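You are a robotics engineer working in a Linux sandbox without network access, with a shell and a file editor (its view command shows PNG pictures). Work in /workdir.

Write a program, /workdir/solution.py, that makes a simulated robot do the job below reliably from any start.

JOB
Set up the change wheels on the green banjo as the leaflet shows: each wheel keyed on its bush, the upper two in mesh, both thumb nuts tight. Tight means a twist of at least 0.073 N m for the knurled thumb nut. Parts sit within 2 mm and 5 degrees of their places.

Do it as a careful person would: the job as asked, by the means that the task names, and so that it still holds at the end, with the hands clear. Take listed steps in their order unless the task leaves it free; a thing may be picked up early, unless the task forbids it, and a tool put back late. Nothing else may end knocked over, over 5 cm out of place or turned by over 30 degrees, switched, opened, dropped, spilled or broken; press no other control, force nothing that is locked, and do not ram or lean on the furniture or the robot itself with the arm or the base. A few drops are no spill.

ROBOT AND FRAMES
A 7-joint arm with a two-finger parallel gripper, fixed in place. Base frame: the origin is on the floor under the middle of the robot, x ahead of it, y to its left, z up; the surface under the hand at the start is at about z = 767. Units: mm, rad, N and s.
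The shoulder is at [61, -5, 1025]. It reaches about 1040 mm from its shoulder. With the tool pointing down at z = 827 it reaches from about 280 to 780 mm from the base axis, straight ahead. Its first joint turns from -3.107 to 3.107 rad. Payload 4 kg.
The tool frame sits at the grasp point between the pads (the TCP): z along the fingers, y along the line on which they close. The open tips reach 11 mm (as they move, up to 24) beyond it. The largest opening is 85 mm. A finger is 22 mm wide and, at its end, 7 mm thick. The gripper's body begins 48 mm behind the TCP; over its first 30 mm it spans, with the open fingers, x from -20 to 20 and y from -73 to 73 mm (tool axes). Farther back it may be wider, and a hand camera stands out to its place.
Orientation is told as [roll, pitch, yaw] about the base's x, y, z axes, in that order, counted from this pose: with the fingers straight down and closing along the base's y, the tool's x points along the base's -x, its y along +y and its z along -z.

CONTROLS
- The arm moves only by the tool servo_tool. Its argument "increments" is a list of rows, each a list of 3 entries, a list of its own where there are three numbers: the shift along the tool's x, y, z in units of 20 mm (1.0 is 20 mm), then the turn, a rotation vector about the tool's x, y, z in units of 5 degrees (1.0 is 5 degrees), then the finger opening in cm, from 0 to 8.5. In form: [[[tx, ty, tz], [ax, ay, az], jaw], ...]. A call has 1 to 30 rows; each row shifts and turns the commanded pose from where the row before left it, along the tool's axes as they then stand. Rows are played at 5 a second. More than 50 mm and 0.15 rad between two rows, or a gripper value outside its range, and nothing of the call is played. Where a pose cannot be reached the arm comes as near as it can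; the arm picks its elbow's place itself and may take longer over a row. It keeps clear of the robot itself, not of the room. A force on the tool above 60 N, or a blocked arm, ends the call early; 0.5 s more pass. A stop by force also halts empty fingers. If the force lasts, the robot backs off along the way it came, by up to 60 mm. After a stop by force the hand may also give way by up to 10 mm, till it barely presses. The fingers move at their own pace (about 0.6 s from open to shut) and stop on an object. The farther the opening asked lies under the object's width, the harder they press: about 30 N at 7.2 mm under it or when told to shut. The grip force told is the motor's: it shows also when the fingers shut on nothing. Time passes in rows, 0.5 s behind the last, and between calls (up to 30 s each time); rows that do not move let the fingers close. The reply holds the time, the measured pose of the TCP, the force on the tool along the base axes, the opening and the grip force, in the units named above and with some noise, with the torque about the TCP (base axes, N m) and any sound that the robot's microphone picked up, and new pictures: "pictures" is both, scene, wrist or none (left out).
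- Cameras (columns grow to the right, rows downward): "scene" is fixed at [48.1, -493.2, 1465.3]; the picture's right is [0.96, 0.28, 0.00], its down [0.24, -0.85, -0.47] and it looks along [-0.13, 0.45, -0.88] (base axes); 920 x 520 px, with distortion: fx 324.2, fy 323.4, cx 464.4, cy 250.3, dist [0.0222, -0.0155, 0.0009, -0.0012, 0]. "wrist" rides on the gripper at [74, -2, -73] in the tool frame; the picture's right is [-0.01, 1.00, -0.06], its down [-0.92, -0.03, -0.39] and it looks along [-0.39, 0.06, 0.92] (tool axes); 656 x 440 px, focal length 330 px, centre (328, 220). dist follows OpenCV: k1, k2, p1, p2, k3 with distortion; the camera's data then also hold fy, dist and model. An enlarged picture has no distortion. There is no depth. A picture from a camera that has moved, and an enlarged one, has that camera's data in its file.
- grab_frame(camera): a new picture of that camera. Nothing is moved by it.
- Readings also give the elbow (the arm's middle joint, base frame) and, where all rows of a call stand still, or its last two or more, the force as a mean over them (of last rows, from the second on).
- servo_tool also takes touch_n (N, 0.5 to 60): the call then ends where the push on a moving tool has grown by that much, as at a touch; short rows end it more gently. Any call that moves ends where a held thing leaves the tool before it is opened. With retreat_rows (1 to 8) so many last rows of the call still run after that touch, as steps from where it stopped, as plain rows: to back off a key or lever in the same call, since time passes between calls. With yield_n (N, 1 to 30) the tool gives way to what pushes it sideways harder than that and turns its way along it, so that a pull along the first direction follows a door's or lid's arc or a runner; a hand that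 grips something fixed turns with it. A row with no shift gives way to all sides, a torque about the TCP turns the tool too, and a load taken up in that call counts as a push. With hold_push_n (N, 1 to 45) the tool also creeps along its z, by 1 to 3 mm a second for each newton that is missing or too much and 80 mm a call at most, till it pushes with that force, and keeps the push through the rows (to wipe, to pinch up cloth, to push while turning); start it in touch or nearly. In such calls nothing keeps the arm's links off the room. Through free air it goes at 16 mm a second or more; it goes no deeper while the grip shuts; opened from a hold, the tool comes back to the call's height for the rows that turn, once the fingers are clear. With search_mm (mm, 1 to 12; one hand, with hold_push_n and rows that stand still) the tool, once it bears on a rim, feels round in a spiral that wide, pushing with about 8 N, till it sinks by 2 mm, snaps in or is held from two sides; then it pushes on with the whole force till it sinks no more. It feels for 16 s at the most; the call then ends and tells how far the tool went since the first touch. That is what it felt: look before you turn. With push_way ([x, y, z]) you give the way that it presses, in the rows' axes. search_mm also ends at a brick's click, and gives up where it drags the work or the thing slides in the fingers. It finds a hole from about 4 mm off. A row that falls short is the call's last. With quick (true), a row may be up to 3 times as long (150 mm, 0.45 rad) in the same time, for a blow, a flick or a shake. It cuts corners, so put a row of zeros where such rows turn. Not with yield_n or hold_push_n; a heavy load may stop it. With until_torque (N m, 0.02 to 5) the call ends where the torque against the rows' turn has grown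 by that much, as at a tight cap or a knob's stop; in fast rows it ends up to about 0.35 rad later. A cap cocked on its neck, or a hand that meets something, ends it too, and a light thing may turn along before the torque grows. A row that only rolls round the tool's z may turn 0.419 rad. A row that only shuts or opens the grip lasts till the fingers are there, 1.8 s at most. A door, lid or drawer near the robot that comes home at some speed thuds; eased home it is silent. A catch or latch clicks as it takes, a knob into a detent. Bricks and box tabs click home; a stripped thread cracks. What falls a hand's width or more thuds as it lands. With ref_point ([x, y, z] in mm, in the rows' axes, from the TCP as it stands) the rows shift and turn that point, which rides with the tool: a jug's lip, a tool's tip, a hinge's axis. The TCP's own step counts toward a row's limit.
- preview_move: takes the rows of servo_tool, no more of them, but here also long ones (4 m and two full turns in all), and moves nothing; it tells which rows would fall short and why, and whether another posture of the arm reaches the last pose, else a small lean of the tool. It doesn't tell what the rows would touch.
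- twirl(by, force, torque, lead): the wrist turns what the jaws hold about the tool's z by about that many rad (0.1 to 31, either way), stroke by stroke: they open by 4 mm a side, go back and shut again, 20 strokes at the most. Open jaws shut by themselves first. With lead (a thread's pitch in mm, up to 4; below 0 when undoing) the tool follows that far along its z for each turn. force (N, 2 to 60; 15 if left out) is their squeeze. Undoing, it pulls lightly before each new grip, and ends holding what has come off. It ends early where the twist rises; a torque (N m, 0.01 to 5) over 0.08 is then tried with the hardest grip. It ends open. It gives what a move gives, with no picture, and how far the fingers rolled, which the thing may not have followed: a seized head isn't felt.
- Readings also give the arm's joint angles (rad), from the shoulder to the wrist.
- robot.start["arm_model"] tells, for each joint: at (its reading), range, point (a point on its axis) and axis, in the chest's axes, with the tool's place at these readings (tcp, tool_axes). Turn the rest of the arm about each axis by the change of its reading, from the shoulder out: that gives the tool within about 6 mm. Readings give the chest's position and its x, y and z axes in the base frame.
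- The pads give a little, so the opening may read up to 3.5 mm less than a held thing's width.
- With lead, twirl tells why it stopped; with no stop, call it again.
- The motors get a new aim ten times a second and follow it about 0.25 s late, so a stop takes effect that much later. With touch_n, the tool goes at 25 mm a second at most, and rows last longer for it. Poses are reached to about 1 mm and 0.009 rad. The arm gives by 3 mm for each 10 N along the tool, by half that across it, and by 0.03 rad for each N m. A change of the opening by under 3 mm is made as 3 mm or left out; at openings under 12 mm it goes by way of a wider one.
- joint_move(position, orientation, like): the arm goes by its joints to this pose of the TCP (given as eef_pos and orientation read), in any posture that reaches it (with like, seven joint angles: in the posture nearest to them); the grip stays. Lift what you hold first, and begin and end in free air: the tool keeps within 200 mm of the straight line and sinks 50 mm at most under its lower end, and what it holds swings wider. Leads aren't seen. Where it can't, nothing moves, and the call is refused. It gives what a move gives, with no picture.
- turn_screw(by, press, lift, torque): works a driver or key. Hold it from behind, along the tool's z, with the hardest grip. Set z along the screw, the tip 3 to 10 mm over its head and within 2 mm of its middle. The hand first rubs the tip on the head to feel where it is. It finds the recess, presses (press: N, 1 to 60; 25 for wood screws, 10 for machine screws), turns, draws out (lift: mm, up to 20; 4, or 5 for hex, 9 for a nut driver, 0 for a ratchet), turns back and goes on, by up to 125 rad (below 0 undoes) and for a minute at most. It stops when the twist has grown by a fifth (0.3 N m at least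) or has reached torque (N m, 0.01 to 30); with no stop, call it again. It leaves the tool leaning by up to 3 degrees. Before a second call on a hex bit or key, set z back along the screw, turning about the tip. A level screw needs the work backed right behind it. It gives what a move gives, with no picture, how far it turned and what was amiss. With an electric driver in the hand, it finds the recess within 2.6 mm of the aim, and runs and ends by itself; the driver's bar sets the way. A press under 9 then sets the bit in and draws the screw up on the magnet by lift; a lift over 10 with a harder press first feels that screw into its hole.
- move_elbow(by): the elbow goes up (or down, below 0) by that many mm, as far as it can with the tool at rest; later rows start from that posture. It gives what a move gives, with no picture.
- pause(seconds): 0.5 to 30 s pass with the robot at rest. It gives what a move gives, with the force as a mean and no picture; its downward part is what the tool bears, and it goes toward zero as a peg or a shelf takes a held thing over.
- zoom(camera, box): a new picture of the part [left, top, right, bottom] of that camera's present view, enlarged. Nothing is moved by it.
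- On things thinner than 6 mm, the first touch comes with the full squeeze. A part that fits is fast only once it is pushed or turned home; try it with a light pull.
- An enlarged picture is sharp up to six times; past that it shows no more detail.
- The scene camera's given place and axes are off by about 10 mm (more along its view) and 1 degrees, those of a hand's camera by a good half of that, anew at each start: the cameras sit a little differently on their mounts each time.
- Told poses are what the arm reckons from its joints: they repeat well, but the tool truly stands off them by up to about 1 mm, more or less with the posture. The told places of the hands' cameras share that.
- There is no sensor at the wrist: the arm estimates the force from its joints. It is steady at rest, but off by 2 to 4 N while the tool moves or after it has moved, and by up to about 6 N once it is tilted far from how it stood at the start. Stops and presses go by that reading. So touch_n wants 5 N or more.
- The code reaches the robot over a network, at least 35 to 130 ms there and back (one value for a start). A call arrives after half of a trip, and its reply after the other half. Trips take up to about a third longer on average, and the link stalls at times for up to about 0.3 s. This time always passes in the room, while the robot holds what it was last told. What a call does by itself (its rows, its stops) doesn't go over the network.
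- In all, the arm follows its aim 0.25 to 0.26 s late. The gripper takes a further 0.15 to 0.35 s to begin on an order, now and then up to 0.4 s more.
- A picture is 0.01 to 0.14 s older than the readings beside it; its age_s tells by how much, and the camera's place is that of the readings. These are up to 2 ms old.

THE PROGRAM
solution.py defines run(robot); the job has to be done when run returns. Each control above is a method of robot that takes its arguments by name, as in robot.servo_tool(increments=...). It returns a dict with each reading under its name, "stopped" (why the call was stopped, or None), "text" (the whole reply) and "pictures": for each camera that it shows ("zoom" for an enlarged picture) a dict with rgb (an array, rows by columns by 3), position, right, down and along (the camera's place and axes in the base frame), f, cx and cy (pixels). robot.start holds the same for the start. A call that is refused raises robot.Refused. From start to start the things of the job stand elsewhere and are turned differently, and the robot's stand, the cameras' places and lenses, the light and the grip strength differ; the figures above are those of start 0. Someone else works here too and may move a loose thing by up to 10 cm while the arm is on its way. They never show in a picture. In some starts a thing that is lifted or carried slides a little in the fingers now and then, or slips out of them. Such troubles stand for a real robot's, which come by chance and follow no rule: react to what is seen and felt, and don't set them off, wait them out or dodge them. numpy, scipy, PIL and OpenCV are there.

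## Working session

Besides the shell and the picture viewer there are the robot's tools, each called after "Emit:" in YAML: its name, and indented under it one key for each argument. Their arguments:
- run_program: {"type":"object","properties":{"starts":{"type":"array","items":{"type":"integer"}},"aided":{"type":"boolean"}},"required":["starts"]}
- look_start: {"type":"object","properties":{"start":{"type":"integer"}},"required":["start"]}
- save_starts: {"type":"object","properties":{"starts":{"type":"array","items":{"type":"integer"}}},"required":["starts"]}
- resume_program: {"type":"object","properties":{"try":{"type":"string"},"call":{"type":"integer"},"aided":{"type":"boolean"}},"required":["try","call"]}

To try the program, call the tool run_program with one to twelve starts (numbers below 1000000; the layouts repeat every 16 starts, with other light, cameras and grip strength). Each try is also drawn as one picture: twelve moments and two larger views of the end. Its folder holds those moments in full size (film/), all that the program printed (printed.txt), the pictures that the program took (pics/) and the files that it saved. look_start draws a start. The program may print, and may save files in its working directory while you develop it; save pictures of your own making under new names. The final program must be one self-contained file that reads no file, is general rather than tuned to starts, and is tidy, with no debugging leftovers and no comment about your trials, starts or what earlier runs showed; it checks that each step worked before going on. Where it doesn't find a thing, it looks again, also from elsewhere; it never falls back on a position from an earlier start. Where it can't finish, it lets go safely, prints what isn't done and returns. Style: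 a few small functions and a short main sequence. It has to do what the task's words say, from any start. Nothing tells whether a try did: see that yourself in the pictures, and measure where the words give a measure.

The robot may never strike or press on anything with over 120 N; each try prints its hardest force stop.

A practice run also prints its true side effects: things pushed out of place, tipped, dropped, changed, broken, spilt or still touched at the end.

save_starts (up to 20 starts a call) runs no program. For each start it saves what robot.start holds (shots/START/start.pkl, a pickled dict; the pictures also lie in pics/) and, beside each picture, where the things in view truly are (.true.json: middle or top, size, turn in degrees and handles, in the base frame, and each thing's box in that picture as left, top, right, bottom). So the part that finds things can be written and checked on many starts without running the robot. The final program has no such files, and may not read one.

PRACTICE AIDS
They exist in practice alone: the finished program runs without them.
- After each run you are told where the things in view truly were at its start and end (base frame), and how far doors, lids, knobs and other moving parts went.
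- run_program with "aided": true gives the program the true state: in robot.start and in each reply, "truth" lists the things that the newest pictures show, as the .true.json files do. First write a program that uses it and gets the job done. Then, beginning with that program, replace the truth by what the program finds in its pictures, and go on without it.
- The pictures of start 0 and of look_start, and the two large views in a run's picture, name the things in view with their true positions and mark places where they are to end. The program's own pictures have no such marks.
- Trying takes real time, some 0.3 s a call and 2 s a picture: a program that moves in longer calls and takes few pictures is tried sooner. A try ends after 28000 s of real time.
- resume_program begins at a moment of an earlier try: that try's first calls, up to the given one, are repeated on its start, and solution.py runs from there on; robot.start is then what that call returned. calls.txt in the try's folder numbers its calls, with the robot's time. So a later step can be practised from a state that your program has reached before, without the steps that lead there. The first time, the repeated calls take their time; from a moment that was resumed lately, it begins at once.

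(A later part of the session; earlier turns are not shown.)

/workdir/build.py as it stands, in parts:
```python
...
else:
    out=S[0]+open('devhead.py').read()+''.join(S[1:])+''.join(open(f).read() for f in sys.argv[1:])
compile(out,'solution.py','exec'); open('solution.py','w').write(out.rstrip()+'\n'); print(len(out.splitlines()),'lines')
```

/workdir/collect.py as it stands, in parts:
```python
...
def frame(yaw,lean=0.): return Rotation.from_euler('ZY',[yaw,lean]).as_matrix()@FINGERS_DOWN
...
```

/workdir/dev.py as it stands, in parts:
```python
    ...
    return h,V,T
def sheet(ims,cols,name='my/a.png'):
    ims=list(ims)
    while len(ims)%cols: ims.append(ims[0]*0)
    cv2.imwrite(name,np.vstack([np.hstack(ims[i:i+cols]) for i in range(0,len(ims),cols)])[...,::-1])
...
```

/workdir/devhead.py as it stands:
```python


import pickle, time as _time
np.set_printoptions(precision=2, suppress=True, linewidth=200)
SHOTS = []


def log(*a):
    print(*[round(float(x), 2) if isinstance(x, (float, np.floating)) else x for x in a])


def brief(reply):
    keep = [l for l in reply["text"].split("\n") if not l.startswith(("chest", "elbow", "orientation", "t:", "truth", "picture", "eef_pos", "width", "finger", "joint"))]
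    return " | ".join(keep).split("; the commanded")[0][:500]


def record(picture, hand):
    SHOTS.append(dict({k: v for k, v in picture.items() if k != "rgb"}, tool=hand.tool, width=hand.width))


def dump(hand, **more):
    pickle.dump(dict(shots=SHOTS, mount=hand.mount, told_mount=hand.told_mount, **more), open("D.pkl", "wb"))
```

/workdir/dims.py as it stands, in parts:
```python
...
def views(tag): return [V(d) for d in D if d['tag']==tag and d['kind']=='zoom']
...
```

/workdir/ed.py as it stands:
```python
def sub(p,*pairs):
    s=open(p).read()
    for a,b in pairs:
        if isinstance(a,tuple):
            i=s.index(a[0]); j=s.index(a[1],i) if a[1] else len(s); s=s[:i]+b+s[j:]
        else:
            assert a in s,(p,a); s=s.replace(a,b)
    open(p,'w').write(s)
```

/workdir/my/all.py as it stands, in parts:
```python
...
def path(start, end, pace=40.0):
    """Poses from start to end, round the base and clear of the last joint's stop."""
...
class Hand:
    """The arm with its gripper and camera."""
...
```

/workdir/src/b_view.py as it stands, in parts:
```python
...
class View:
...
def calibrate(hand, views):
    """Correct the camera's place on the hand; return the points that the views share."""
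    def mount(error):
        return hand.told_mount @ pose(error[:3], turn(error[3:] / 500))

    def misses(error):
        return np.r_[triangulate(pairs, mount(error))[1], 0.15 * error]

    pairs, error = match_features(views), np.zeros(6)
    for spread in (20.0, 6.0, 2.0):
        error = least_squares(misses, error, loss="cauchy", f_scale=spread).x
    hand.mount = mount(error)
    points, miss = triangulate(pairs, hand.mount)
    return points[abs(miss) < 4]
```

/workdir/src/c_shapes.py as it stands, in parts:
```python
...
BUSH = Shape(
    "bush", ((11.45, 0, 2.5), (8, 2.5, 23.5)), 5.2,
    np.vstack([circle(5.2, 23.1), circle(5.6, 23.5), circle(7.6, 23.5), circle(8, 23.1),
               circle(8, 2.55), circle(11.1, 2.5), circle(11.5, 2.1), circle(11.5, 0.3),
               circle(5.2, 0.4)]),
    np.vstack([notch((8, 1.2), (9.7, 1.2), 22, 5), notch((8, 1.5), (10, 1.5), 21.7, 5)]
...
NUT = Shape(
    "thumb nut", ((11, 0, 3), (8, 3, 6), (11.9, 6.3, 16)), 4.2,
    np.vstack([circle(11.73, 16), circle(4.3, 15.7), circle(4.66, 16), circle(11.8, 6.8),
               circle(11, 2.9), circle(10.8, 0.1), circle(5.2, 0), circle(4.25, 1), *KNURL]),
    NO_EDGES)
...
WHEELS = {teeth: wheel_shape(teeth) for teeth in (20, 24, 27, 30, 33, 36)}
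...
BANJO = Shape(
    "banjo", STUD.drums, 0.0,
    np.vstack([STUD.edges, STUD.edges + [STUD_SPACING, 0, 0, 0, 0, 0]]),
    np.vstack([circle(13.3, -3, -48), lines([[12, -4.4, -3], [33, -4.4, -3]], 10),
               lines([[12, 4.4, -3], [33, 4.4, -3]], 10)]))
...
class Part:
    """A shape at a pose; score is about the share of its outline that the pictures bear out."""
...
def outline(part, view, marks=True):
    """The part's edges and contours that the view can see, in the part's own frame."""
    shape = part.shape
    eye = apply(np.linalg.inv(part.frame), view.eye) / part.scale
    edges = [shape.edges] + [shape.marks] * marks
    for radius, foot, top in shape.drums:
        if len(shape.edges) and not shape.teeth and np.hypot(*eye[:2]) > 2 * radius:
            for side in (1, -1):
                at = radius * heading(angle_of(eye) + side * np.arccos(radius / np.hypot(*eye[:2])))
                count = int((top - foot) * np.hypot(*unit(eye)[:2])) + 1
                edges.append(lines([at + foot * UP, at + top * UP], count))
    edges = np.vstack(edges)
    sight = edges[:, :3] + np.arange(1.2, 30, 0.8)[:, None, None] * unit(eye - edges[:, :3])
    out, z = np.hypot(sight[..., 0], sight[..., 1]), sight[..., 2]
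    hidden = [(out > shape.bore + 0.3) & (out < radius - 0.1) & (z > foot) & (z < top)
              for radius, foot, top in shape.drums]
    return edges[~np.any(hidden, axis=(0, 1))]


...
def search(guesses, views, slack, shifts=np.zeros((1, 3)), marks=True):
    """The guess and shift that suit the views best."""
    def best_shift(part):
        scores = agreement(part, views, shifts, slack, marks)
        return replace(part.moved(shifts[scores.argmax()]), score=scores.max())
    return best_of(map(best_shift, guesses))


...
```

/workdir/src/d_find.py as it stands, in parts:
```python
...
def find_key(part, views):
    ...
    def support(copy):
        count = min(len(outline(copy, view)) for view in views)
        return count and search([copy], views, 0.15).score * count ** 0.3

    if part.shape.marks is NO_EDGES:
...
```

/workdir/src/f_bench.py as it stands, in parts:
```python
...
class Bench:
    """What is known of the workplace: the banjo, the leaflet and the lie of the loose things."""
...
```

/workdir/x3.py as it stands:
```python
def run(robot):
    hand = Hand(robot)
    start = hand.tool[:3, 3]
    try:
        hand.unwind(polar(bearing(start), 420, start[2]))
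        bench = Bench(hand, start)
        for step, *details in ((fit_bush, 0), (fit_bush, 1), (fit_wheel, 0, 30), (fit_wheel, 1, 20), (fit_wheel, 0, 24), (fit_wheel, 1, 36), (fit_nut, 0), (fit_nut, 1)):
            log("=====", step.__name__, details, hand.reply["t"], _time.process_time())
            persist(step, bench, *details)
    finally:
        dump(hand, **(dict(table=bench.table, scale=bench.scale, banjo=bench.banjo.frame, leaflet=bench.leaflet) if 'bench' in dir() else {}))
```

```bash
cd /workdir; cat runs/020_start5/printed.txt | cut -c1-330
```

```text
facing 0.09 859.77 [-20.22  -6.68 -78.72]
facing -0.2 786.24 [ 1.11 -6.85 -5.84]
level 791.25 [ 2.29 -6.54 -5.69]
green [549.55 -95.83 791.25] 3.11 0.77 [535.6  -99.04 793.25]
pair 1.0492 0.75 [535.89 -98.28 793.97] -6.52
pair 1.0508 0.87 [535.62 -98.59 794.1 ] -6.17
pair 1.0526 0.88 [535.82 -98.59 793.66] -6.15
pair 1.0510 0.84 [535.56 -98.38 793.93] -6.18
banjo 1.0548 1.0509 0.78 [535.68 -98.52 794.06] 772.51
leaflet 274 182 [ 0.84 -0.05 -0.54] [362.52 169.85   5.56]
===== fit_bush [0] 177.2 19.95
examine bush [ 526.91 -389.97  797.47] [ 0.69 -0.2   0.4 ] tilt 0.0 score 0.78
grasp bush spin 5.01 lean 0.0 room 20.29 cost 0.07
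  again [ 0.38 -0.05 -0.14] key 0.26 score 0.82
grasp bush spin 5.02 lean 0.0 room 20.09 cost 0.07
  held [ 0.03 -0.04 26.57] [ 0.48 -0.42 -0.1 ] tilt [ 0.64 -0.42] key -0.0 score 0.76 w 16.8
  again [ 0.29  0.06 -0.96] key 0.0 score 0.97
  held [-0.09 -0.01 26.76] [-0.13  0.03  0.19] tilt [ 0.38 -0.15] key -0.0 score 0.82 w 16.8
  over [0.1  0.01 0.13] [ 0.14  0.13 -0.14]
slide [-0.6   0.51  0.64] [0.8, -0.8, 3.1]
  again [ 0.68 -0.52 -1.31] key -0.57 score 0.62
===== fit_bush [1] 237.2 51.76
examine bush [ 665.66 -361.22  797.47] [ 0.56 -0.44  0.26] tilt 0.0 score 0.76
grasp bush spin 2.81 lean 0.27 room -0.07 cost 14.7
  again [ 0.11 -0.87  0.37] key -0.14 score 0.75
grasp bush spin 3.06 lean 0.13 room -0.25 cost 14.78
  held [-1.33 -0.   25.75] [-0.06  0.03  0.31] tilt [7.71 0.16] key -0.0 score 0.74 w 16.5
set down [ 399.93 -180.66  772.51] 1.99 (np.float64(0.13505692444537143), 0) 45.98
examine bush [ 399.9  -179.91  785.51] [-1.03 -0.02  0.27] tilt 0.0 score 0.73
grasp bush spin 0.98 lean 0.0 room 43.15 cost 0.02
  again [ 0.35  0.13 -0.64] key -0.21 score 0.76
grasp bush spin 0.98 lean 0.0 room 42.81 cost 0.02
  held [-0.58 -0.08 25.87] [0.03 0.18 0.23] tilt [0.65 0.31] key 0.0 score 0.81 w 16.5
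  again [ 0.12  0.15 -0.72] key -0.0 score 0.98
  held [-0.6  -0.09 25.91] [-0.02 -0.02  0.04] tilt [0.73 0.33] key -0.0 score 0.83 w 16.5
  over [ 0.    0.46 -0.53] [-0.06  0.31 -0.19]
slide [-0.2  -0.24  0.98] [-0.6, 1.0, 5.7]
  again [-0.47 -0.18  1.65] key 0.76 score 0.7
===== fit_wheel [0, 30] 325.9 79.83
Traceback (most recent call last):
  File "solution.py", line 1232, in run
    persist(step, bench, *details)
    ~~~~~~~^^^^^^^^^^^^^^^^^^^^^^^
  File "solution.py", line 1216, in persist
    return step(bench, *details)
  File "solution.py", line 1173, in fit_wheel
    seat = fetch(bench, [seat_on(bush, WHEELS[teeth], height, bush.key)])
  File "solution.py", line 1069, in fetch
    part = bench.find(shape)
  File "solution.py", line 891, in find
    guesses = [guess for guess in self.relief.candidates(self.lying_at(shape, np.zeros(3)))
                                  ~~~~~~~~~~~~~~~~~~~~~~^^^^^^^^^^^^^^^^^^^^^^^^^^^^^^^^^^^
  File "solution.py", line 542, in candidates
    found.append(search([guess.moved(tile)], views[tuple(tile)], 0.8, shifts, False))
                 ~~~~~~^^^^^^^^^^^^^^^^^^^^^^^^^^^^^^^^^^^^^^^^^^^^^^^^^^^^^^^^^^^^^
  File "solution.py", line 421, in search
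    return best_of(map(best_shift, guesses))
  File "solution.py", line 413, in best_of
    return max(parts, key=lambda part: part.score)
  File "solution.py", line 419, in best_shift
    scores = agreement(part, views, shifts, slack, marks)
  File "solution.py", line 405, in agreement
    found = cv2.remap(field, pixels, None, cv2.INTER_LINEAR)
cv2.error: OpenCV(4.12.0) /io/opencv/modules/imgproc/src/imgwarp.cpp:1703: error: (-215:Assertion failed) !_map1.empty() in function 'remap'
```

```bash
cd /workdir && python - <<'E'
from ed import sub
sub('src/c_shapes.py',
 ("""    hidden = [(out > shape.bore + 0.3) & (out < radius - 0.1) & (z > foot) & (z < top)
              for radius, foot, top in shape.drums]
    return edges[~np.any(hidden, axis=(0, 1))]
""","""    hidden = np.any([(out > shape.bore + 0.3) & (out < radius - 0.1) & (z > foot) & (z < top)
                     for radius, foot, top in shape.drums], axis=(0, 1))
    return edges if hidden.all() else edges[~hidden]
"""))
sub('src/d_find.py',("""        count = min(len(outline(copy, view)) for view in views)
        return count and search([copy], views, 0.15).score * count ** 0.3
""","""        return search([copy], views, 0.15).score * len(outline(copy, views[0])) ** 0.3
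"""))
sub('src/b_view.py',('least_squares(misses, error, loss="cauchy", f_scale=spread).x','least_squares(misses, error, bounds=(-25, 25), loss="cauchy", f_scale=spread).x'))
sub('x3.py',("    hand = Hand(robot)\n","    robot = Counted(robot)\n    hand = Hand(robot)\n"),
 ("hand.reply[\"t\"], _time.process_time())\n","hand.reply[\"t\"], _time.process_time(), 'call', robot.n); keep(bench, robot.n)\n"))
open('devhead.py','a').write('''class Counted:
    def __init__(self, robot):
        self.robot, self.n = robot, 0

    def __getattr__(self, name):
        thing = getattr(self.robot, name)
        if name in ("start", "Refused"):
            return thing
        self.n += 1
        return thing


def keep(bench, n):
    flat = lambda p: (p.shape.name, float(p.scale), p.frame.tolist())
    open(f"state{n}.txt", "w").write(repr(dict(mount=bench.hand.mount.tolist(), told=bench.hand.told_mount.tolist(), middle=bench.middle.tolist(), table=float(bench.table),
        banjo=flat(bench.banjo), fitted=[[flat(p) for p in f] for f in bench.fitted], leaflet=bench.leaflet.round(1).tolist())))


def revive(robot, S):
    shapes = {s.name: s for s in (BANJO, BUSH, NUT, *WHEELS.values())}
    part = lambda t: Part(shapes[t[0]], t[1], np.array(t[2]))
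    robot.start = robot.servo_tool(increments=[[[0, 0, 0], [0, 0, 0], 8.5]] * 2, pictures="wrist")
    hand = Hand(robot); hand.mount = np.array(S["mount"]); hand.told_mount = np.array(S["told"])
    b = Bench.__new__(Bench)
    b.hand, b.middle, b.table, b.banjo, b.leaflet = hand, np.array(S["middle"]), S["table"], part(S["banjo"]), np.array(S["leaflet"])
    b.scale, b.fitted = b.banjo.scale, tuple([part(t) for t in f] for f in S["fitted"])
    return b


''')
E
python build.py x3.py
```

```text
1263 lines
```

Emit:
run_program:
  starts: [5,6]
  aided: true

```text
start 5: the program crashed; ended at 1636 s after 872 calls; force stops 1, the hardest at 62 N; side effects: none; picture: runs/021_start5/film.png
truly, at the start (base frame, mm): gear banjo middle [550.0, -100.0, 801.0], turned -6.0 degrees; keyed bush middle [666.0, -362.0, 797.0], turned -65.0 degrees; keyed bush middle [528.0, -390.0, 797.0], turned -127.0 degrees; thirty tooth wheel middle [653.0, 233.0, 790.0], turned -154.0 degrees; twenty-four tooth wheel middle [653.0, -185.0, 790.0], turned 135.0 degrees; twenty tooth wheel middle [682.0, 43.0, 790.0], turned -130.0 degrees; thirty-six tooth wheel middle [721.0, 178.0, 790.0], turned 159.0 degrees; knurled thumb nut middle [640.0, -415.0, 780.0], turned 64.0 degrees; knurled thumb nut middle [626.0, -382.0, 793.0], turned -82.0 degrees; twenty-seven tooth wheel middle [562.0, 92.0, 790.0], turned -86.0 degrees; change wheel board middle [617.0, 134.0, 781.0], turned -100.0 degrees; bush and nut board middle [580.0, -307.0, 782.0], turned -73.0 degrees
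truly, at the end (base frame, mm): gear banjo middle [548.0, -97.0, 801.0], turned -13.0 degrees; keyed bush middle [580.0, -104.0, 806.0], turned -125.0 degrees; thirty tooth wheel middle [533.0, -94.0, 802.0], turned -65.0 degrees; twenty-four tooth wheel middle [533.0, -94.0, 813.0], turned -62.0 degrees; thirty-six tooth wheel middle [580.0, -104.0, 813.0], turned -124.0 degrees; knurled thumb nut middle [640.0, -415.0, 780.0], turned 64.0 degrees; knurled thumb nut middle [533.0, -94.0, 828.0], turned -143.0 degrees; bush and nut board middle [581.0, -308.0, 782.0], turned -73.0 degrees; thirty-three tooth wheel middle [649.0, -286.0, 790.0], turned -67.0 degrees; twenty-seven tooth wheel middle [562.0, 92.0, 790.0], turned -86.0 degrees
humb nut [ 572.47 -255.1   780.61] [12.75 -0.8  -0.37] tilt 91.75 score 0.13
examine thumb nut [676.22 171.15 780.61] [ 10.13 -11.24   5.  ] tilt 88.83 score 0.03
   ! ft_force: [1.9, -0.3, 0.4] | ft_torque: [0.23, 0.12, -0.05] | out of reach, approached as far as the arm can: row 19 (row 19: joint 4 at its end (1 is at the shoulder); short by 18.0 mm and 0.017 rad)
examine thumb nut [ 639.45 -414.82  780.61] [-5.44  0.89  0.46] tilt 0.0 score 0.31
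examine thumb nut [ 568.2  -256.07  780.61] [12.96 -0.29  1.84] tilt 90.98 score 0.13
examine thumb nut [678.2  171.43 780.61] [-0.89 -1.3  11.13] tilt 91.79 score 0.18
examine thumb nut [ 773.2  -281.07  799.  ] [-10.75   2.     2.  ] tilt 0.0 score 0.17
   ! ft_force: [0.0, 0.7, 3.2] | ft_torque: [-0.13, 0.07, -0.03] | out of reach, approached as far as the arm can: row 13 (row 13: joint 4 at its end (1 is at the shoulder); short by 21.0 mm and 0.017 rad) | stops so far: 1, the hardest at 62 N | stopped in row 13: the force on the tool passed its limit at 62 N (the readings are from after the stop)
SETBACK a move was stopped
Traceback (most recent call last):
  File "solution.py", line 1261, in run
    persist(step, bench, *details)
    ~~~~~~~^^^^^^^^^^^^^^^^^^^^^^^
  File "solution.py", line 1244, in persist
    return step(bench, *details)
  File "solution.py", line 1213, in fit_nut
    seat = fetch(bench, turned_copies(seat_on(bench.stud(index), NUT, STUD.height - 1, 0), 12))
  File "solution.py", line 1097, in fetch
    part = bench.find(shape)
  File "solution.py", line 925, in find
    self.relief = Relief(self.sweep(), self.table)
                         ~~~~~~~~~~^^
  File "solution.py", line 860, in sweep
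    return [self.hand.look_from(polar(facing, radius + out, self.table + 170), facing + 1.4, 0.25)
            ~~~~~~~~~~~~~~~~~~~^^^^^^^^^^^^^^^^^^^^^^^^^^^^^^^^^^^^^^^^^^^^^^^^^^^^^^^^^^^^^^^^^^^
  File "solution.py", line 731, in look_from
    self.arrive(drawn_in(pose(place, tool_axes(yaw, lean))))
    ~~~~~~~~~~~^^^^^^^^^^^^^^^^^^^^^^^^^^^^^^^^^^^^^^^^^^^^^
  File "solution.py", line 717, in arrive
    self.move(*stations, rest=3)
    ~~~~~~~~~^^^^^^^^^^^^^^^^^^^
  File "solution.py", line 713, in move
    raise Setback("a move was stopped")
<run_path>.Setback: a move was stopped

start 6: the program crashed; ended at 1593 s after 1115 calls; force stops 1, the hardest at 68 N; side effects: none; picture: runs/021_start6/film.png
truly, at the start (base frame, mm): gear banjo middle [397.0, -508.0, 712.0], turned -59.0 degrees; keyed bush middle [206.0, -706.0, 708.0], turned -37.0 degrees; keyed bush middle [114.0, -682.0, 708.0], turned -132.0 degrees; thirty tooth wheel middle [510.0, -354.0, 701.0], turned -53.0 degrees; twenty-four tooth wheel middle [151.0, -617.0, 701.0], turned 79.0 degrees; twenty tooth wheel middle [501.0, -457.0, 701.0], turned -33.0 degrees; thirty-six tooth wheel middle [630.0, -374.0, 701.0], turned 10.0 degrees; knurled thumb nut middle [214.0, -744.0, 704.0], turned -127.0 degrees; knurled thumb nut middle [225.0, -579.0, 704.0], turned 154.0 degrees; bush and nut board middle [216.0, -650.0, 694.0], turned -126.0 degrees; thirty-three tooth wheel middle [269.0, -689.0, 701.0], turned -120.0 degrees
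truly, at the end (base frame, mm): gear banjo middle [379.0, -518.0, 712.0], turned -63.0 degrees; keyed bush middle [393.0, -545.0, 716.0], turned 55.0 degrees; thirty tooth wheel middle [373.0, -506.0, 713.0], turned -95.0 degrees; twenty-four tooth wheel middle [373.0, -506.0, 722.0], turned -100.0 degrees; thirty-six tooth wheel middle [392.0, -545.0, 722.0], turned 56.0 degrees; knurled thumb nut middle [230.0, -443.0, 693.0], turned -103.0 degrees; knurled thumb nut middle [373.0, -506.0, 736.0], turned 173.0 degrees
| ft_torque: [-0.03, -0.23, 0.02] | out of reach, approached as far as the arm can: row 1 (row 1: joint 7 at its end (1 is at the shoulder); short by 28.0 mm and 0.0 rad) | stops so far: 1, the hardest at 68 N
   ! ft_force: [-0.7, -0.4, 1.0] | ft_torque: [-0.04, -0.06, 0.06] | out of reach, approached as far as the arm can: row 1 (row 1: joint 7 at its end (1 is at the shoulder); short by 32.0 mm and 0.0 rad) | stops so far: 1, the hardest at 68 N
   ! ft_force: [-1.4, 0.2, 0.6] | ft_torque: [-0.16, -0.22, 0.15] | out of reach, approached as far as the arm can: row 1 (row 1: joint 7 at its end (1 is at the shoulder); short by 29.0 mm and 0.0 rad) | stops so far: 1, the hardest at 68 N
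   ! ft_force: [-0.5, -0.6, 1.9] | ft_torque: [0.02, -0.08, 0.12] | out of reach, approached as far as the arm can: row 1 (row 1: joint 7 at its end (1 is at the shoulder); short by 22.0 mm and 0.017 rad) | stops so far: 1, the hardest at 68 N
   ! ft_force: [-0.4, -0.5, 1.4] | ft_torque: [-0.13, 0.11, 0.18] | out of reach, approached as far as the arm can: row 1 (row 1: joint 7 at its end (1 is at the shoulder); short by 32.0 mm and 0.0 rad) | stops so far: 1, the hardest at 68 N
   ! ft_force: [-0.6, 1.1, 2.1] | ft_torque: [-0.3, -0.03, 0.04] | out of reach, approached as far as the arm can: row 1 (row 1: joint 7 at its end (1 is at the shoulder); short by 26.0 mm and 0.0 rad) | stops so far: 1, the hardest at 68 N
   ! ft_force: [-0.2, -0.2, 1.2] | ft_torque: [0.14, -0.01, 0.11] | out of reach, approached as far as the arm can: row 1 (row 1: joint 7 at its end (1 is at the shoulder); short by 33.0 mm and 0.0 rad) | stops so far: 1, the hardest at 68 N
SETBACK no loose thumb nut is in sight
Traceback (most recent call last):
  File "solution.py", line 1261, in run
    persist(step, bench, *details)
    ~~~~~~~^^^^^^^^^^^^^^^^^^^^^^^
  File "solution.py", line 1244, in persist
    return step(bench, *details)
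  File "solution.py", line 1213, in fit_nut
    seat = fetch(bench, turned_copies(seat_on(bench.stud(index), NUT, STUD.height - 1, 0), 12))
  File "solution.py", line 1097, in fetch
    part = bench.find(shape)
  File "solution.py", line 926, in find
    raise Setback(f"no loose {shape.name} is in sight")
<run_path>.Setback: no loose thumb nut is in sight
```

```bash
cd /workdir; ls runs | tail -3
```

```text
020_start5
021_start5
021_start6
```

```bash
cd /workdir
awk '/===== fit_wheel \[0, 30\]/,0' runs/021_start5/printed.txt | head -95 | cut -c1-420
```

```text
===== fit_wheel [0, 30] 328.8 85.56 call 174
examine 30 tooth wheel [652.29 232.99 790.07] [ 0.43 -0.89  0.57] tilt 0.26 score 0.93
grasp 30 tooth wheel spin 0.5 lean -0.0 room 14.8 cost 0.22
  again [-0.15  0.09 -0.03] key 0.0 score 0.94
grasp 30 tooth wheel spin 0.5 lean -0.0 room 14.94 cost 0.22
  held [ 0.07 -0.02 18.34] [0.24 0.22 0.44] tilt [-0.14 -0.01] key 0.14 score 0.9 w 50.5
  again [-0.22 -0.21  1.98] key 1.29 score 0.71
  held [ 0.12 -0.01 15.57] [ 0.05  0.01 -2.78] tilt [-0.46  0.08] key 0.05 score 0.91 w 50.5
  over [0.79 0.01 0.35] [-0.04 -0.11 -0.47]
slide [0.89 0.11 1.11] [-0.3, 1.1, 4.8]
  again [0.67 0.25 1.26] key 0.52 score 0.8
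===== fit_wheel [1, 20] 367.7 95.23 call 193
examine 20 tooth wheel [682.29  42.99 790.07] [-0.75 -0.61  0.87] tilt 0.09 score 1.01
grasp 20 tooth wheel spin 2.52 lean -0.0 room 7.3 cost 0.98
  again [ 0.87 -0.1   0.07] key -0.07 score 0.75
grasp 20 tooth wheel spin 2.52 lean -0.0 room 8.44 cost 0.49
  held [ 0.36 -0.03 21.28] [0.13 0.18 0.38] tilt [-0.23  0.29] key 0.01 score 0.84 w 34.3
  again [-0.05 -0.1   0.26] key -0.11 score 0.68
  held [ 0.32  0.02 21.24] [-0.03  0.05 -0.04] tilt [-0.1   0.03] key 0.06 score 0.7 w 34.3
  over [ 0.27 -0.1   0.07] [-0.14 -0.07 -0.82]
slide [ 0.97 -0.3   1.04] [0.8, -0.1, 5.6]
  again [ 0.48 -0.24  1.92] key 0.61 score 0.54
===== fit_wheel [0, 24] 406.2 103.99 call 212
examine 24 tooth wheel [ 653.54 -185.76  790.07] [-0.6   0.12  1.06] tilt 0.14 score 0.94
grasp 24 tooth wheel spin 0.97 lean -0.0 room 16.89 cost 0.31
  again [ 0.01 -0.14 -0.33] key -0.02 score 1.0
grasp 24 tooth wheel spin 0.97 lean -0.0 room 14.79 cost 0.28
  held [ 0.34 -0.03 19.98] [-0.05  0.15  0.38] tilt [0.18 0.32] key 0.07 score 0.84 w 40.9
   ! ft_force: [0.0, -1.1, 0.5] | ft_torque: [0.12, 0.0, 0.04] | stopped in row 13: the held thing left the tool
SETBACK a move was stopped
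examine 24 tooth wheel [ 630.84 -171.49  784.34] [-0.55 -0.34  2.81] tilt 28.16 score 0.93
grasp 24 tooth wheel spin 2.23 lean 0.49 room 1.58 cost 4.54
  again [ 0.52 -0.23 -0.19] key -0.07 score 0.99
grasp 24 tooth wheel spin 2.23 lean 0.49 room 1.44 cost 4.87
SETBACK the fingers have missed the 24 tooth wheel
examine 24 tooth wheel [ 692.73 -125.84  777.46] [-0.39 -0.44  1.  ] tilt 0.18 score 0.95
grasp 24 tooth wheel spin 4.4 lean -0.0 room 5.24 cost 1.4
  again [ 0.95  0.63 -0.16] key 0.04 score 0.97
grasp 24 tooth wheel spin 4.4 lean -0.0 room 4.78 cost 1.08
  held [ 0.05 -0.01 20.35] [ 0.05 -0.35  0.66] tilt [-0.13 -0.24] key -0.12 score 0.91 w 40.9
  again [-0.76  0.11 -1.21] key 3.2 score 0.41
  held [ 0.06 -0.02 20.36] [ 0.01 -0.01  0.01] tilt [-0.08 -0.25] key 0.0 score 0.9 w 40.9
  over [ 0.31 -0.43  1.05] [-0.03 -0.32 -0.27]
slide [ 0.61 -0.23  1.31] [0.6, 0.3, 4.4]
  again [ 0.21 -0.17  1.5 ] key 0.32 score 0.85
===== fit_wheel [1, 36] 596.5 137.11 call 342
  again [-0.32 -0.08  1.23] key 1.83 score 0.36
SETBACK the bush is not where it was
  again [-0.52 -0.28  2.18] key 0.64 score 0.54
  again [0.   0.31 1.73] key 0.01 score 0.84
mesh miss 0.45
examine 36 tooth wheel [720.79 177.05 790.07] [-0.39  0.02  0.36] tilt 0.2 score 0.9
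grasp 36 tooth wheel spin 2.08 lean 0.0 room 4.35 cost 2.95
  again [ 0.64 -0.    0.15] key -0.05 score 0.96
grasp 36 tooth wheel spin 2.08 lean 0.0 room 4.78 cost 2.64
  held [ 1.24 -0.01 16.57] [ 0.01 -0.22  0.46] tilt [-0.53  0.31] key 0.1 score 0.96 w 60.1
  again [ 0.22 -0.36  1.79] key -0.03 score 0.86
  again [-0.09 -0.06  1.8 ] key 2.6 score 0.4
SETBACK the bush is not where it was
set down [ 398.82 -179.78  772.2 ] 4.29 (np.float64(-0.009168771060404701), 0) 23.38
  again [-0.14 -0.05  0.7 ] key -0.01 score 0.46
  again [-0.42 -0.51  1.73] key 0.0 score 0.83
mesh miss 1.1
  again [-0.32 -0.32  2.23] key 0.03 score 0.53
  again [-0.4  -0.1   1.66] key 1.55 score 0.85
mesh miss -0.26
examine 36 tooth wheel [ 396.34 -181.36  777.46] [0.18 0.58 0.74] tilt 0.0 score 0.92
grasp 36 tooth wheel spin 0.76 lean 0.0 room 26.4 cost 0.03
  again [-0.04 -0.12 -0.24] key -0.03 score 0.96
grasp 36 tooth wheel spin 0.76 lean 0.0 room 26.34 cost 0.03
  held [-0.87 -0.03 16.75] [-0.06 -0.45  0.41] tilt [0.74 0.48] key -0.04 score 0.88 w 60.1
  again [-0.34 -0.15  1.68] key 0.01 score 0.86
  again [-0.44 -0.18  2.36] key -0.12 score 0.55
  held [-0.62  0.04 21.27] [0.25 0.06 4.52] tilt [0.74 0.48] key -2.55 score 0.92 w 59.7
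  over [-0.22  0.8  -0.46] [-0.59  0.53 -0.67]
slide [0.08 0.2  1.4 ] [-0.1, -0.7, 1.6]
  again [-0.13  0.37  1.55] key 0.59 score 0.93
===== fit_nut [0] 804.4 165.11 call 494
examine thumb nut [ 640.09 -415.11  780.61] [-1.26  0.13  1.43] tilt 0.0 score 0.7
grasp thumb nut spin 3.11 lean 0.13 room -1.75 cost 18.74
  again [ 1.49 -0.58  0.27] key 0.7 score 0.72
grasp thumb nut spin 3.12 lean 0.13 room -1.7 cost 18.38
SETBACK the fingers met something beside the thumb nut
examine thumb nut [ 626.28 -381.9   793.22] [-0.78 -0.13  1.25] tilt 0.0 score 0.69
grasp thumb nut spin 0.97 lean 0.0 room 1.35 cost 4.62
  again [-0.08 -0.35  0.08] key -0.43 score 0.68
grasp thumb nut spin 0.97 lean 0.0 room 1.3 cost 4.8
  held [ 1.7  -0.11 21.07] [0.25 0.21 0.61] tilt [0.14 1.  ] key 0.06 score 0.73 w 25.1
  again [-0.09 -0.29  1.89] key 0.46 score 0.86
  held [ 1.72 -0.09 21.05] [ 0.02  0.02 -0.02] tilt [0.14 1.  ] key 0.0 score 0.71 w 25.1
  over [-1.   -0.28  0.96] [-0.89  0.04 -0.62]
nut on [-1.1  -0.88 -1.54] [-0.8, 1.4, -3.8]
twirl [-2.2   1.32 -0.74] ft_force: [1.7, 0.0, 1.3] | mean force: [1.42, -0.11, 1.44] | ft_torque: [0.17, 0.29, -0.23] | strokes: 6
twirl [-3.1   1.92 -2.04] ft_force: [0.9, 0.3, 0.5] | mean force: [0.78, 0.03, 0.84] | ft_torque: [-0.15, 0.07, -0.11] | strokes: 5
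   ! ft_force: [1.4, 0.1, 1.0] | mean force: [1.38, -0.69, 0.92] | ft_torque: [-0.05, 0.13, 0.0] | strokes: 6 | stopped: the twist at the wrist rose to the torque asked for
```

View /workdir/runs/021_start5/film.png

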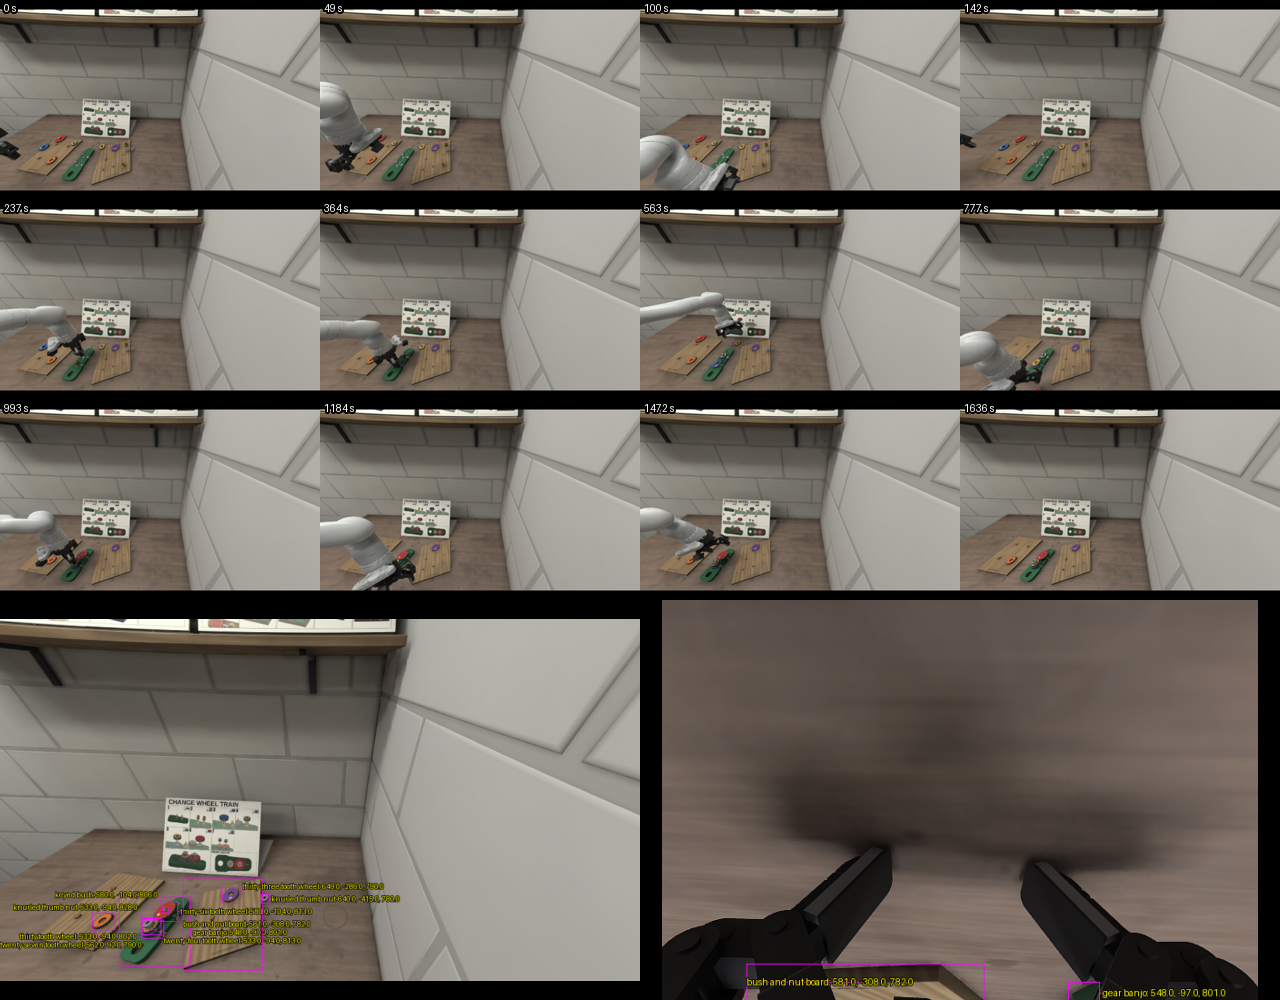

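```bash
cd /workdir && awk '/nut on/,0' runs/021_start5/printed.txt | head -16 | cut -c1-330; echo; awk '/===== fit_wheel \[0, 30\]/,0' runs/021_start6/printed.txt | grep -v "^grasp" | head -75 | cut -c1-300
```

```text
nut on [-1.1  -0.88 -1.54] [-0.8, 1.4, -3.8]
twirl [-2.2   1.32 -0.74] ft_force: [1.7, 0.0, 1.3] | mean force: [1.42, -0.11, 1.44] | ft_torque: [0.17, 0.29, -0.23] | strokes: 6
twirl [-3.1   1.92 -2.04] ft_force: [0.9, 0.3, 0.5] | mean force: [0.78, 0.03, 0.84] | ft_torque: [-0.15, 0.07, -0.11] | strokes: 5
   ! ft_force: [1.4, 0.1, 1.0] | mean force: [1.38, -0.69, 0.92] | ft_torque: [-0.05, 0.13, 0.0] | strokes: 6 | stopped: the twist at the wrist rose to the torque asked for
twirl [-4.3   3.32 -3.34] ft_force: [1.4, 0.1, 1.0] | mean force: [1.38, -0.69, 0.92] | ft_torque: [-0.05, 0.13, 0.0] | strokes: 6 | stopped: the twist at the wrist rose to the torque asked for
===== fit_nut [1] 1126.0 208.22 call 570
examine thumb nut [ 640.03 -415.65  780.61] [-1.27  0.95  1.5 ] tilt 0.0 score 0.69
grasp thumb nut spin 3.11 lean 0.13 room -1.6 cost 18.36
  again [ 1.51 -0.95 -0.04] key 0.29 score 0.72
grasp thumb nut spin 3.12 lean 0.13 room -1.35 cost 17.51
SETBACK the fingers met something beside the thumb nut
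set down [ 398.82 -179.78  772.2 ] 2.0 (np.float64(0.0025108482691935663), 0) 42.95
examine thumb nut [ 639.69 -415.93  780.61] [-0.94  1.21  1.34] tilt 0.0 score 0.69
grasp thumb nut spin 2.85 lean 0.13 room -1.5 cost 18.09
  again [ 1.72 -1.03  0.17] key 0.21 score 0.71
grasp thumb nut spin 2.86 lean 0.13 room -1.5 cost 17.88

===== fit_wheel [0, 30] 307.2 70.31 call 174
examine 30 tooth wheel [ 501.32 -455.66  700.88] [ 0.57 -0.85 -1.46] tilt 0.0 score 0.34
examine 30 tooth wheel [ 510.07 -351.91  697.17] [ 0.28 -1.45  3.56] tilt 0.0 score 0.85
  again [-0.4   0.02 -0.44] key 0.04 score 0.89
  held [-0.36  0.32 18.55] [-0.59  0.03  0.14] tilt [ 0.17 -0.02] key 0.0 score 0.83 w 45.5
  again [0.04 0.26 0.36] key 0.37 score 0.66
  held [-0.45  0.28 18.63] [-0.1  -0.04  0.08] tilt [0.24 0.02] key -0.01 score 0.86 w 45.5
  over [ 0.02 -0.53 -0.42] [-0.09 -0.07 -0.03]
slide [ 0.42 -0.53  0.34] [-1.8, -0.5, 4.6]
  again [ 0.41 -0.63  0.39] key 0.02 score 0.73
===== fit_wheel [1, 20] 346.0 78.93 call 195
examine 20 tooth wheel [ 501.32 -455.66  700.88] [ 0.45 -0.39 -0.31] tilt 0.43 score 0.89
  again [-0.17  1.05  0.23] key -0.01 score 0.97
  held [-0.02  0.47 21.83] [0.18 0.03 0.33] tilt [ 0.34 -0.51] key 0.12 score 0.82 w 31.2
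  again [-0.31  0.71 -1.19] key -0.63 score 0.69
  held [-0.31  0.33 22.16] [-0.3  -0.14  0.33] tilt [ 0.51 -0.52] key 0.01 score 0.67 w 31.2
  over [ 0.31 -0.12 -0.35] [-0.01  0.12 -0.27]
slide [ 0.31 -0.22  0.11] [-1.9, 0.6, 3.3]
  again [ 0.33 -0.46  0.73] key 0.2 score 0.69
===== fit_wheel [0, 24] 390.5 86.12 call 216
examine 24 tooth wheel [ 151.32 -615.66  700.88] [ 0.26 -0.79 -0.29] tilt 0.08 score 0.9
  again [-0.11  0.23  0.38] key 0.03 score 0.92
  held [-0.05  0.4  21.8 ] [0.03 0.37 0.46] tilt [ 0.11 -0.02] key -0.05 score 0.85 w 37.2
set down [ 242.02 -433.32  684.56] 1.6 (np.float64(0.0019575837377678873), 0) 53.33
examine 24 tooth wheel [ 242.22 -433.29  689.1 ] [-0.01 -0.01  0.02] tilt 0.38 score 0.89
  again [ 0.21  0.1  -0.06] key 0.01 score 0.93
  held [ 0.15  0.43 19.73] [-0.05 -0.16 -0.1 ] tilt [-0.09 -0.17] key 0.08 score 0.84 w 37.2
  again [-0.72  0.52 -3.23] key 1.48 score 0.39
SETBACK the bush is not where it was
set down [ 242.02 -433.32  684.56] 4.28 (np.float64(-0.0015873342792147582), 0) 43.87
examine 24 tooth wheel [ 241.43 -432.6   689.36] [ 0.4   0.13 -0.16] tilt 0.27 score 0.89
  again [-0.31 -0.94  0.52] key -0.0 score 0.92
  held [-0.3   0.31 21.61] [ 0.16 -0.09  0.63] tilt [0.52 0.14] key 0.07 score 0.85 w 37.2
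  again [0.03 0.08 0.92] key -0.62 score 0.47
  held [-0.4   0.29 21.71] [-0.1  -0.02  0.1 ] tilt [0.59 0.21] key 0.02 score 0.85 w 37.2
  over [ 0.04 -0.67 -0.2 ] [-0.02 -0.08  0.15]
slide [-0.16 -0.67  0.06] [-2.0, 1.5, 5.4]
  again [-0.22 -0.86  0.74] key -0.09 score 0.83
===== fit_wheel [1, 36] 552.6 105.18 call 316
  again [0.06 0.14 0.71] key 0.53 score 0.48
  again [-0.09 -0.13  0.84] key -0.0 score 0.83
mesh miss -1.97
  again [ 0.1  -0.45  0.87] key 0.14 score 0.49
  again [-0.24  0.08  0.81] key -3.89 score 0.85
mesh miss 0.53
examine 36 tooth wheel [ 631.43 -372.6   700.88] [-1.04  0.43 -0.35] tilt 0.0 score 0.82
  again [-0.24  0.15 -0.06] key -0.04 score 0.87
  held [-0.15  0.36 17.76] [-0.16  0.63  0.02] tilt [ 0.07 -0.04] key 0.05 score 0.84 w 54.3
  again [-0.13 -0.07  0.77] key 0.01 score 0.85
  again [-0.19  0.02  0.65] key -0.18 score 0.46
  held [-0.27  0.27 17.87] [-0.11 -0.09  0.12] tilt [ 0.18 -0.01] key 0.07 score 0.88 w 54.3
  over [ 0.14 -0.27 -0.36] [-0.01 -0.01  0.11]
slide [ 0.14 -0.57  0.2 ] [-2.7, 1.3, 2.9]
  again [-0.09 -0.67  0.43] key -0.17 score 0.89
===== fit_nut [0] 604.7 112.32 call 350
examine thumb nut [ 225.18 -578.85  703.76] [ 0.78  0.53 -0.19] tilt 0.0 score 0.68
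  again [-0.1   0.2   0.43] key 0.81 score 0.71
  held [-0.16  0.45 21.73] [-0.34  0.39  0.42] tilt [-0.1  -0.02] key 0.01 score 0.79 w 22.9
  again [0.08 0.24 0.72] key -0.0 score 0.92
  held [-0.06  0.44 21.62] [ 0.1  -0.01 -0.11] tilt [-0.09  0.01] key 0.0 score 0.74 w 22.9
  over [ 0.1  -0.44 -0.34] [-0.11 -0.02 -0.1 ]
nut on [ 0.3  -0.14 -2.34] [-1.5, -0.1, 1.5]
twirl [ 0.3   0.16 -6.74] ft_force: [-1.6, 0.5, 1.5] | mean force: [-1.19, 0.29, 1.27] | ft_torque: [-0.27, -0.18, 0.08] | strokes: 6
twirl [ 0.6   0.16 -9.84] ft_force: [-1.9, 0.9, 0.4] | mean force: [-1.62, 0.55, 0.11] | ft_torque: [0.02, -0.3, -0.09] | strokes: 6
   ! ft_force: [-1.3, 0.1, 1.4] | mean force: [-1.34, 0.08, 1.48] | ft_torque: [-0.03, -0.23, 0.03] | strokes: 4 | stopped: the twist at the wrist rose to the torque asked for
twirl [ -0.2   -0.04 -11.14] ft_force: [-1.3, 0.1, 1.4] | mean force: [-1.34, 0.08, 1.48] | ft_torque: [-0.03, -0.23, 0.03] | strokes: 4 | stopped: the twist at the wrist rose to the torque asked for
===== fit_nut [1] 827.2 127.48 call 373
examine thumb nut [ 213.93 -742.6   703.76] [ 0.35 -0.21 -0.12] tilt 0.0 score 0.72
  again [ 1.39 -0.14 -0.03] key 0.56 score 0.75
   ! ft_force: [-0.9, 0.0, 1.4] | ft_torque: [-0.12, 0.04, -0.03] | out of reach, approached as far as the arm can: row 12 (row 12: joint 4 at its end (1 is at the shoulder); short by 1.0 mm and 0.052 rad)
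  again [-1.03 -0.14 -0.16] key -0.36 score 0.63
SETBACK the fingers have missed the thumb nut
   ! ft_force: [-0.7, -1.9, 0.5] | ft_torque: [0.25, 0.03, 0.26] | out of reach, approached as far as the arm can: row 10 (row 10: joint 4 at its end (1 is at the shoulder); short by 8.0 mm and 0.07 rad)
   ! ft_force: [0.5, -0.5, -0.1] | ft_torque: [0.06, 0.16, 0.07] | out of reach, approached as far as the arm can: row 1 (row 1: joint 4 at its end (1 is at the shoulder); short by 25.0 mm and 0.017 rad)
   ! ft_force: [-2.6, -0.1, 4.3] | ft_torque: [-0.12, -0.24, 0.09] | stops so far: 1, the hardest at 68 N | stopped in row 16: the force on the tool passed its limit at 68 N (the readings are from after the stop)
```

```bash
cd /workdir && cat > zs.py <<'E'
import sys,glob,os,cv2,numpy as np
# zs.py RUN from to [scale] : sheet of the zoom pictures by index among zooms
F=sorted(glob.glob(f'runs/{sys.argv[1]}/pics/*zoom*.png'),key=lambda f:int(os.path.basename(f).split('_')[0]))
print(len(F)); I=eval(sys.argv[2]); k=float(sys.argv[3]) if len(sys.argv)>3 else .33
ims=[]
for i in I:
    if i>=len(F): break
    im=cv2.resize(cv2.imread(F[i]),(int(656*k),int(440*k)),interpolation=cv2.INTER_AREA); cv2.putText(im,f"{i%len(F)}:{os.path.basename(F[i]).split('_')[0]}",(2,14),0,.5,(0,255,255)); ims.append(im)
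c=int(2/k)
while len(ims)%c: ims.append(ims[0]*0)
cv2.imwrite('my/a.png',np.vstack([np.hstack(ims[i:i+c]) for i in range(0,len(ims),c)]))
E
ls runs/021_start5/pics | sed -n '100,106p'; python zs.py 021_start5 "range(38,86)" 0.25
```

```text
131_zoom.png
135_zoom.json
135_zoom.png
137_zoom.json
137_zoom.png
141_zoom.json
141_zoom.png
91
```

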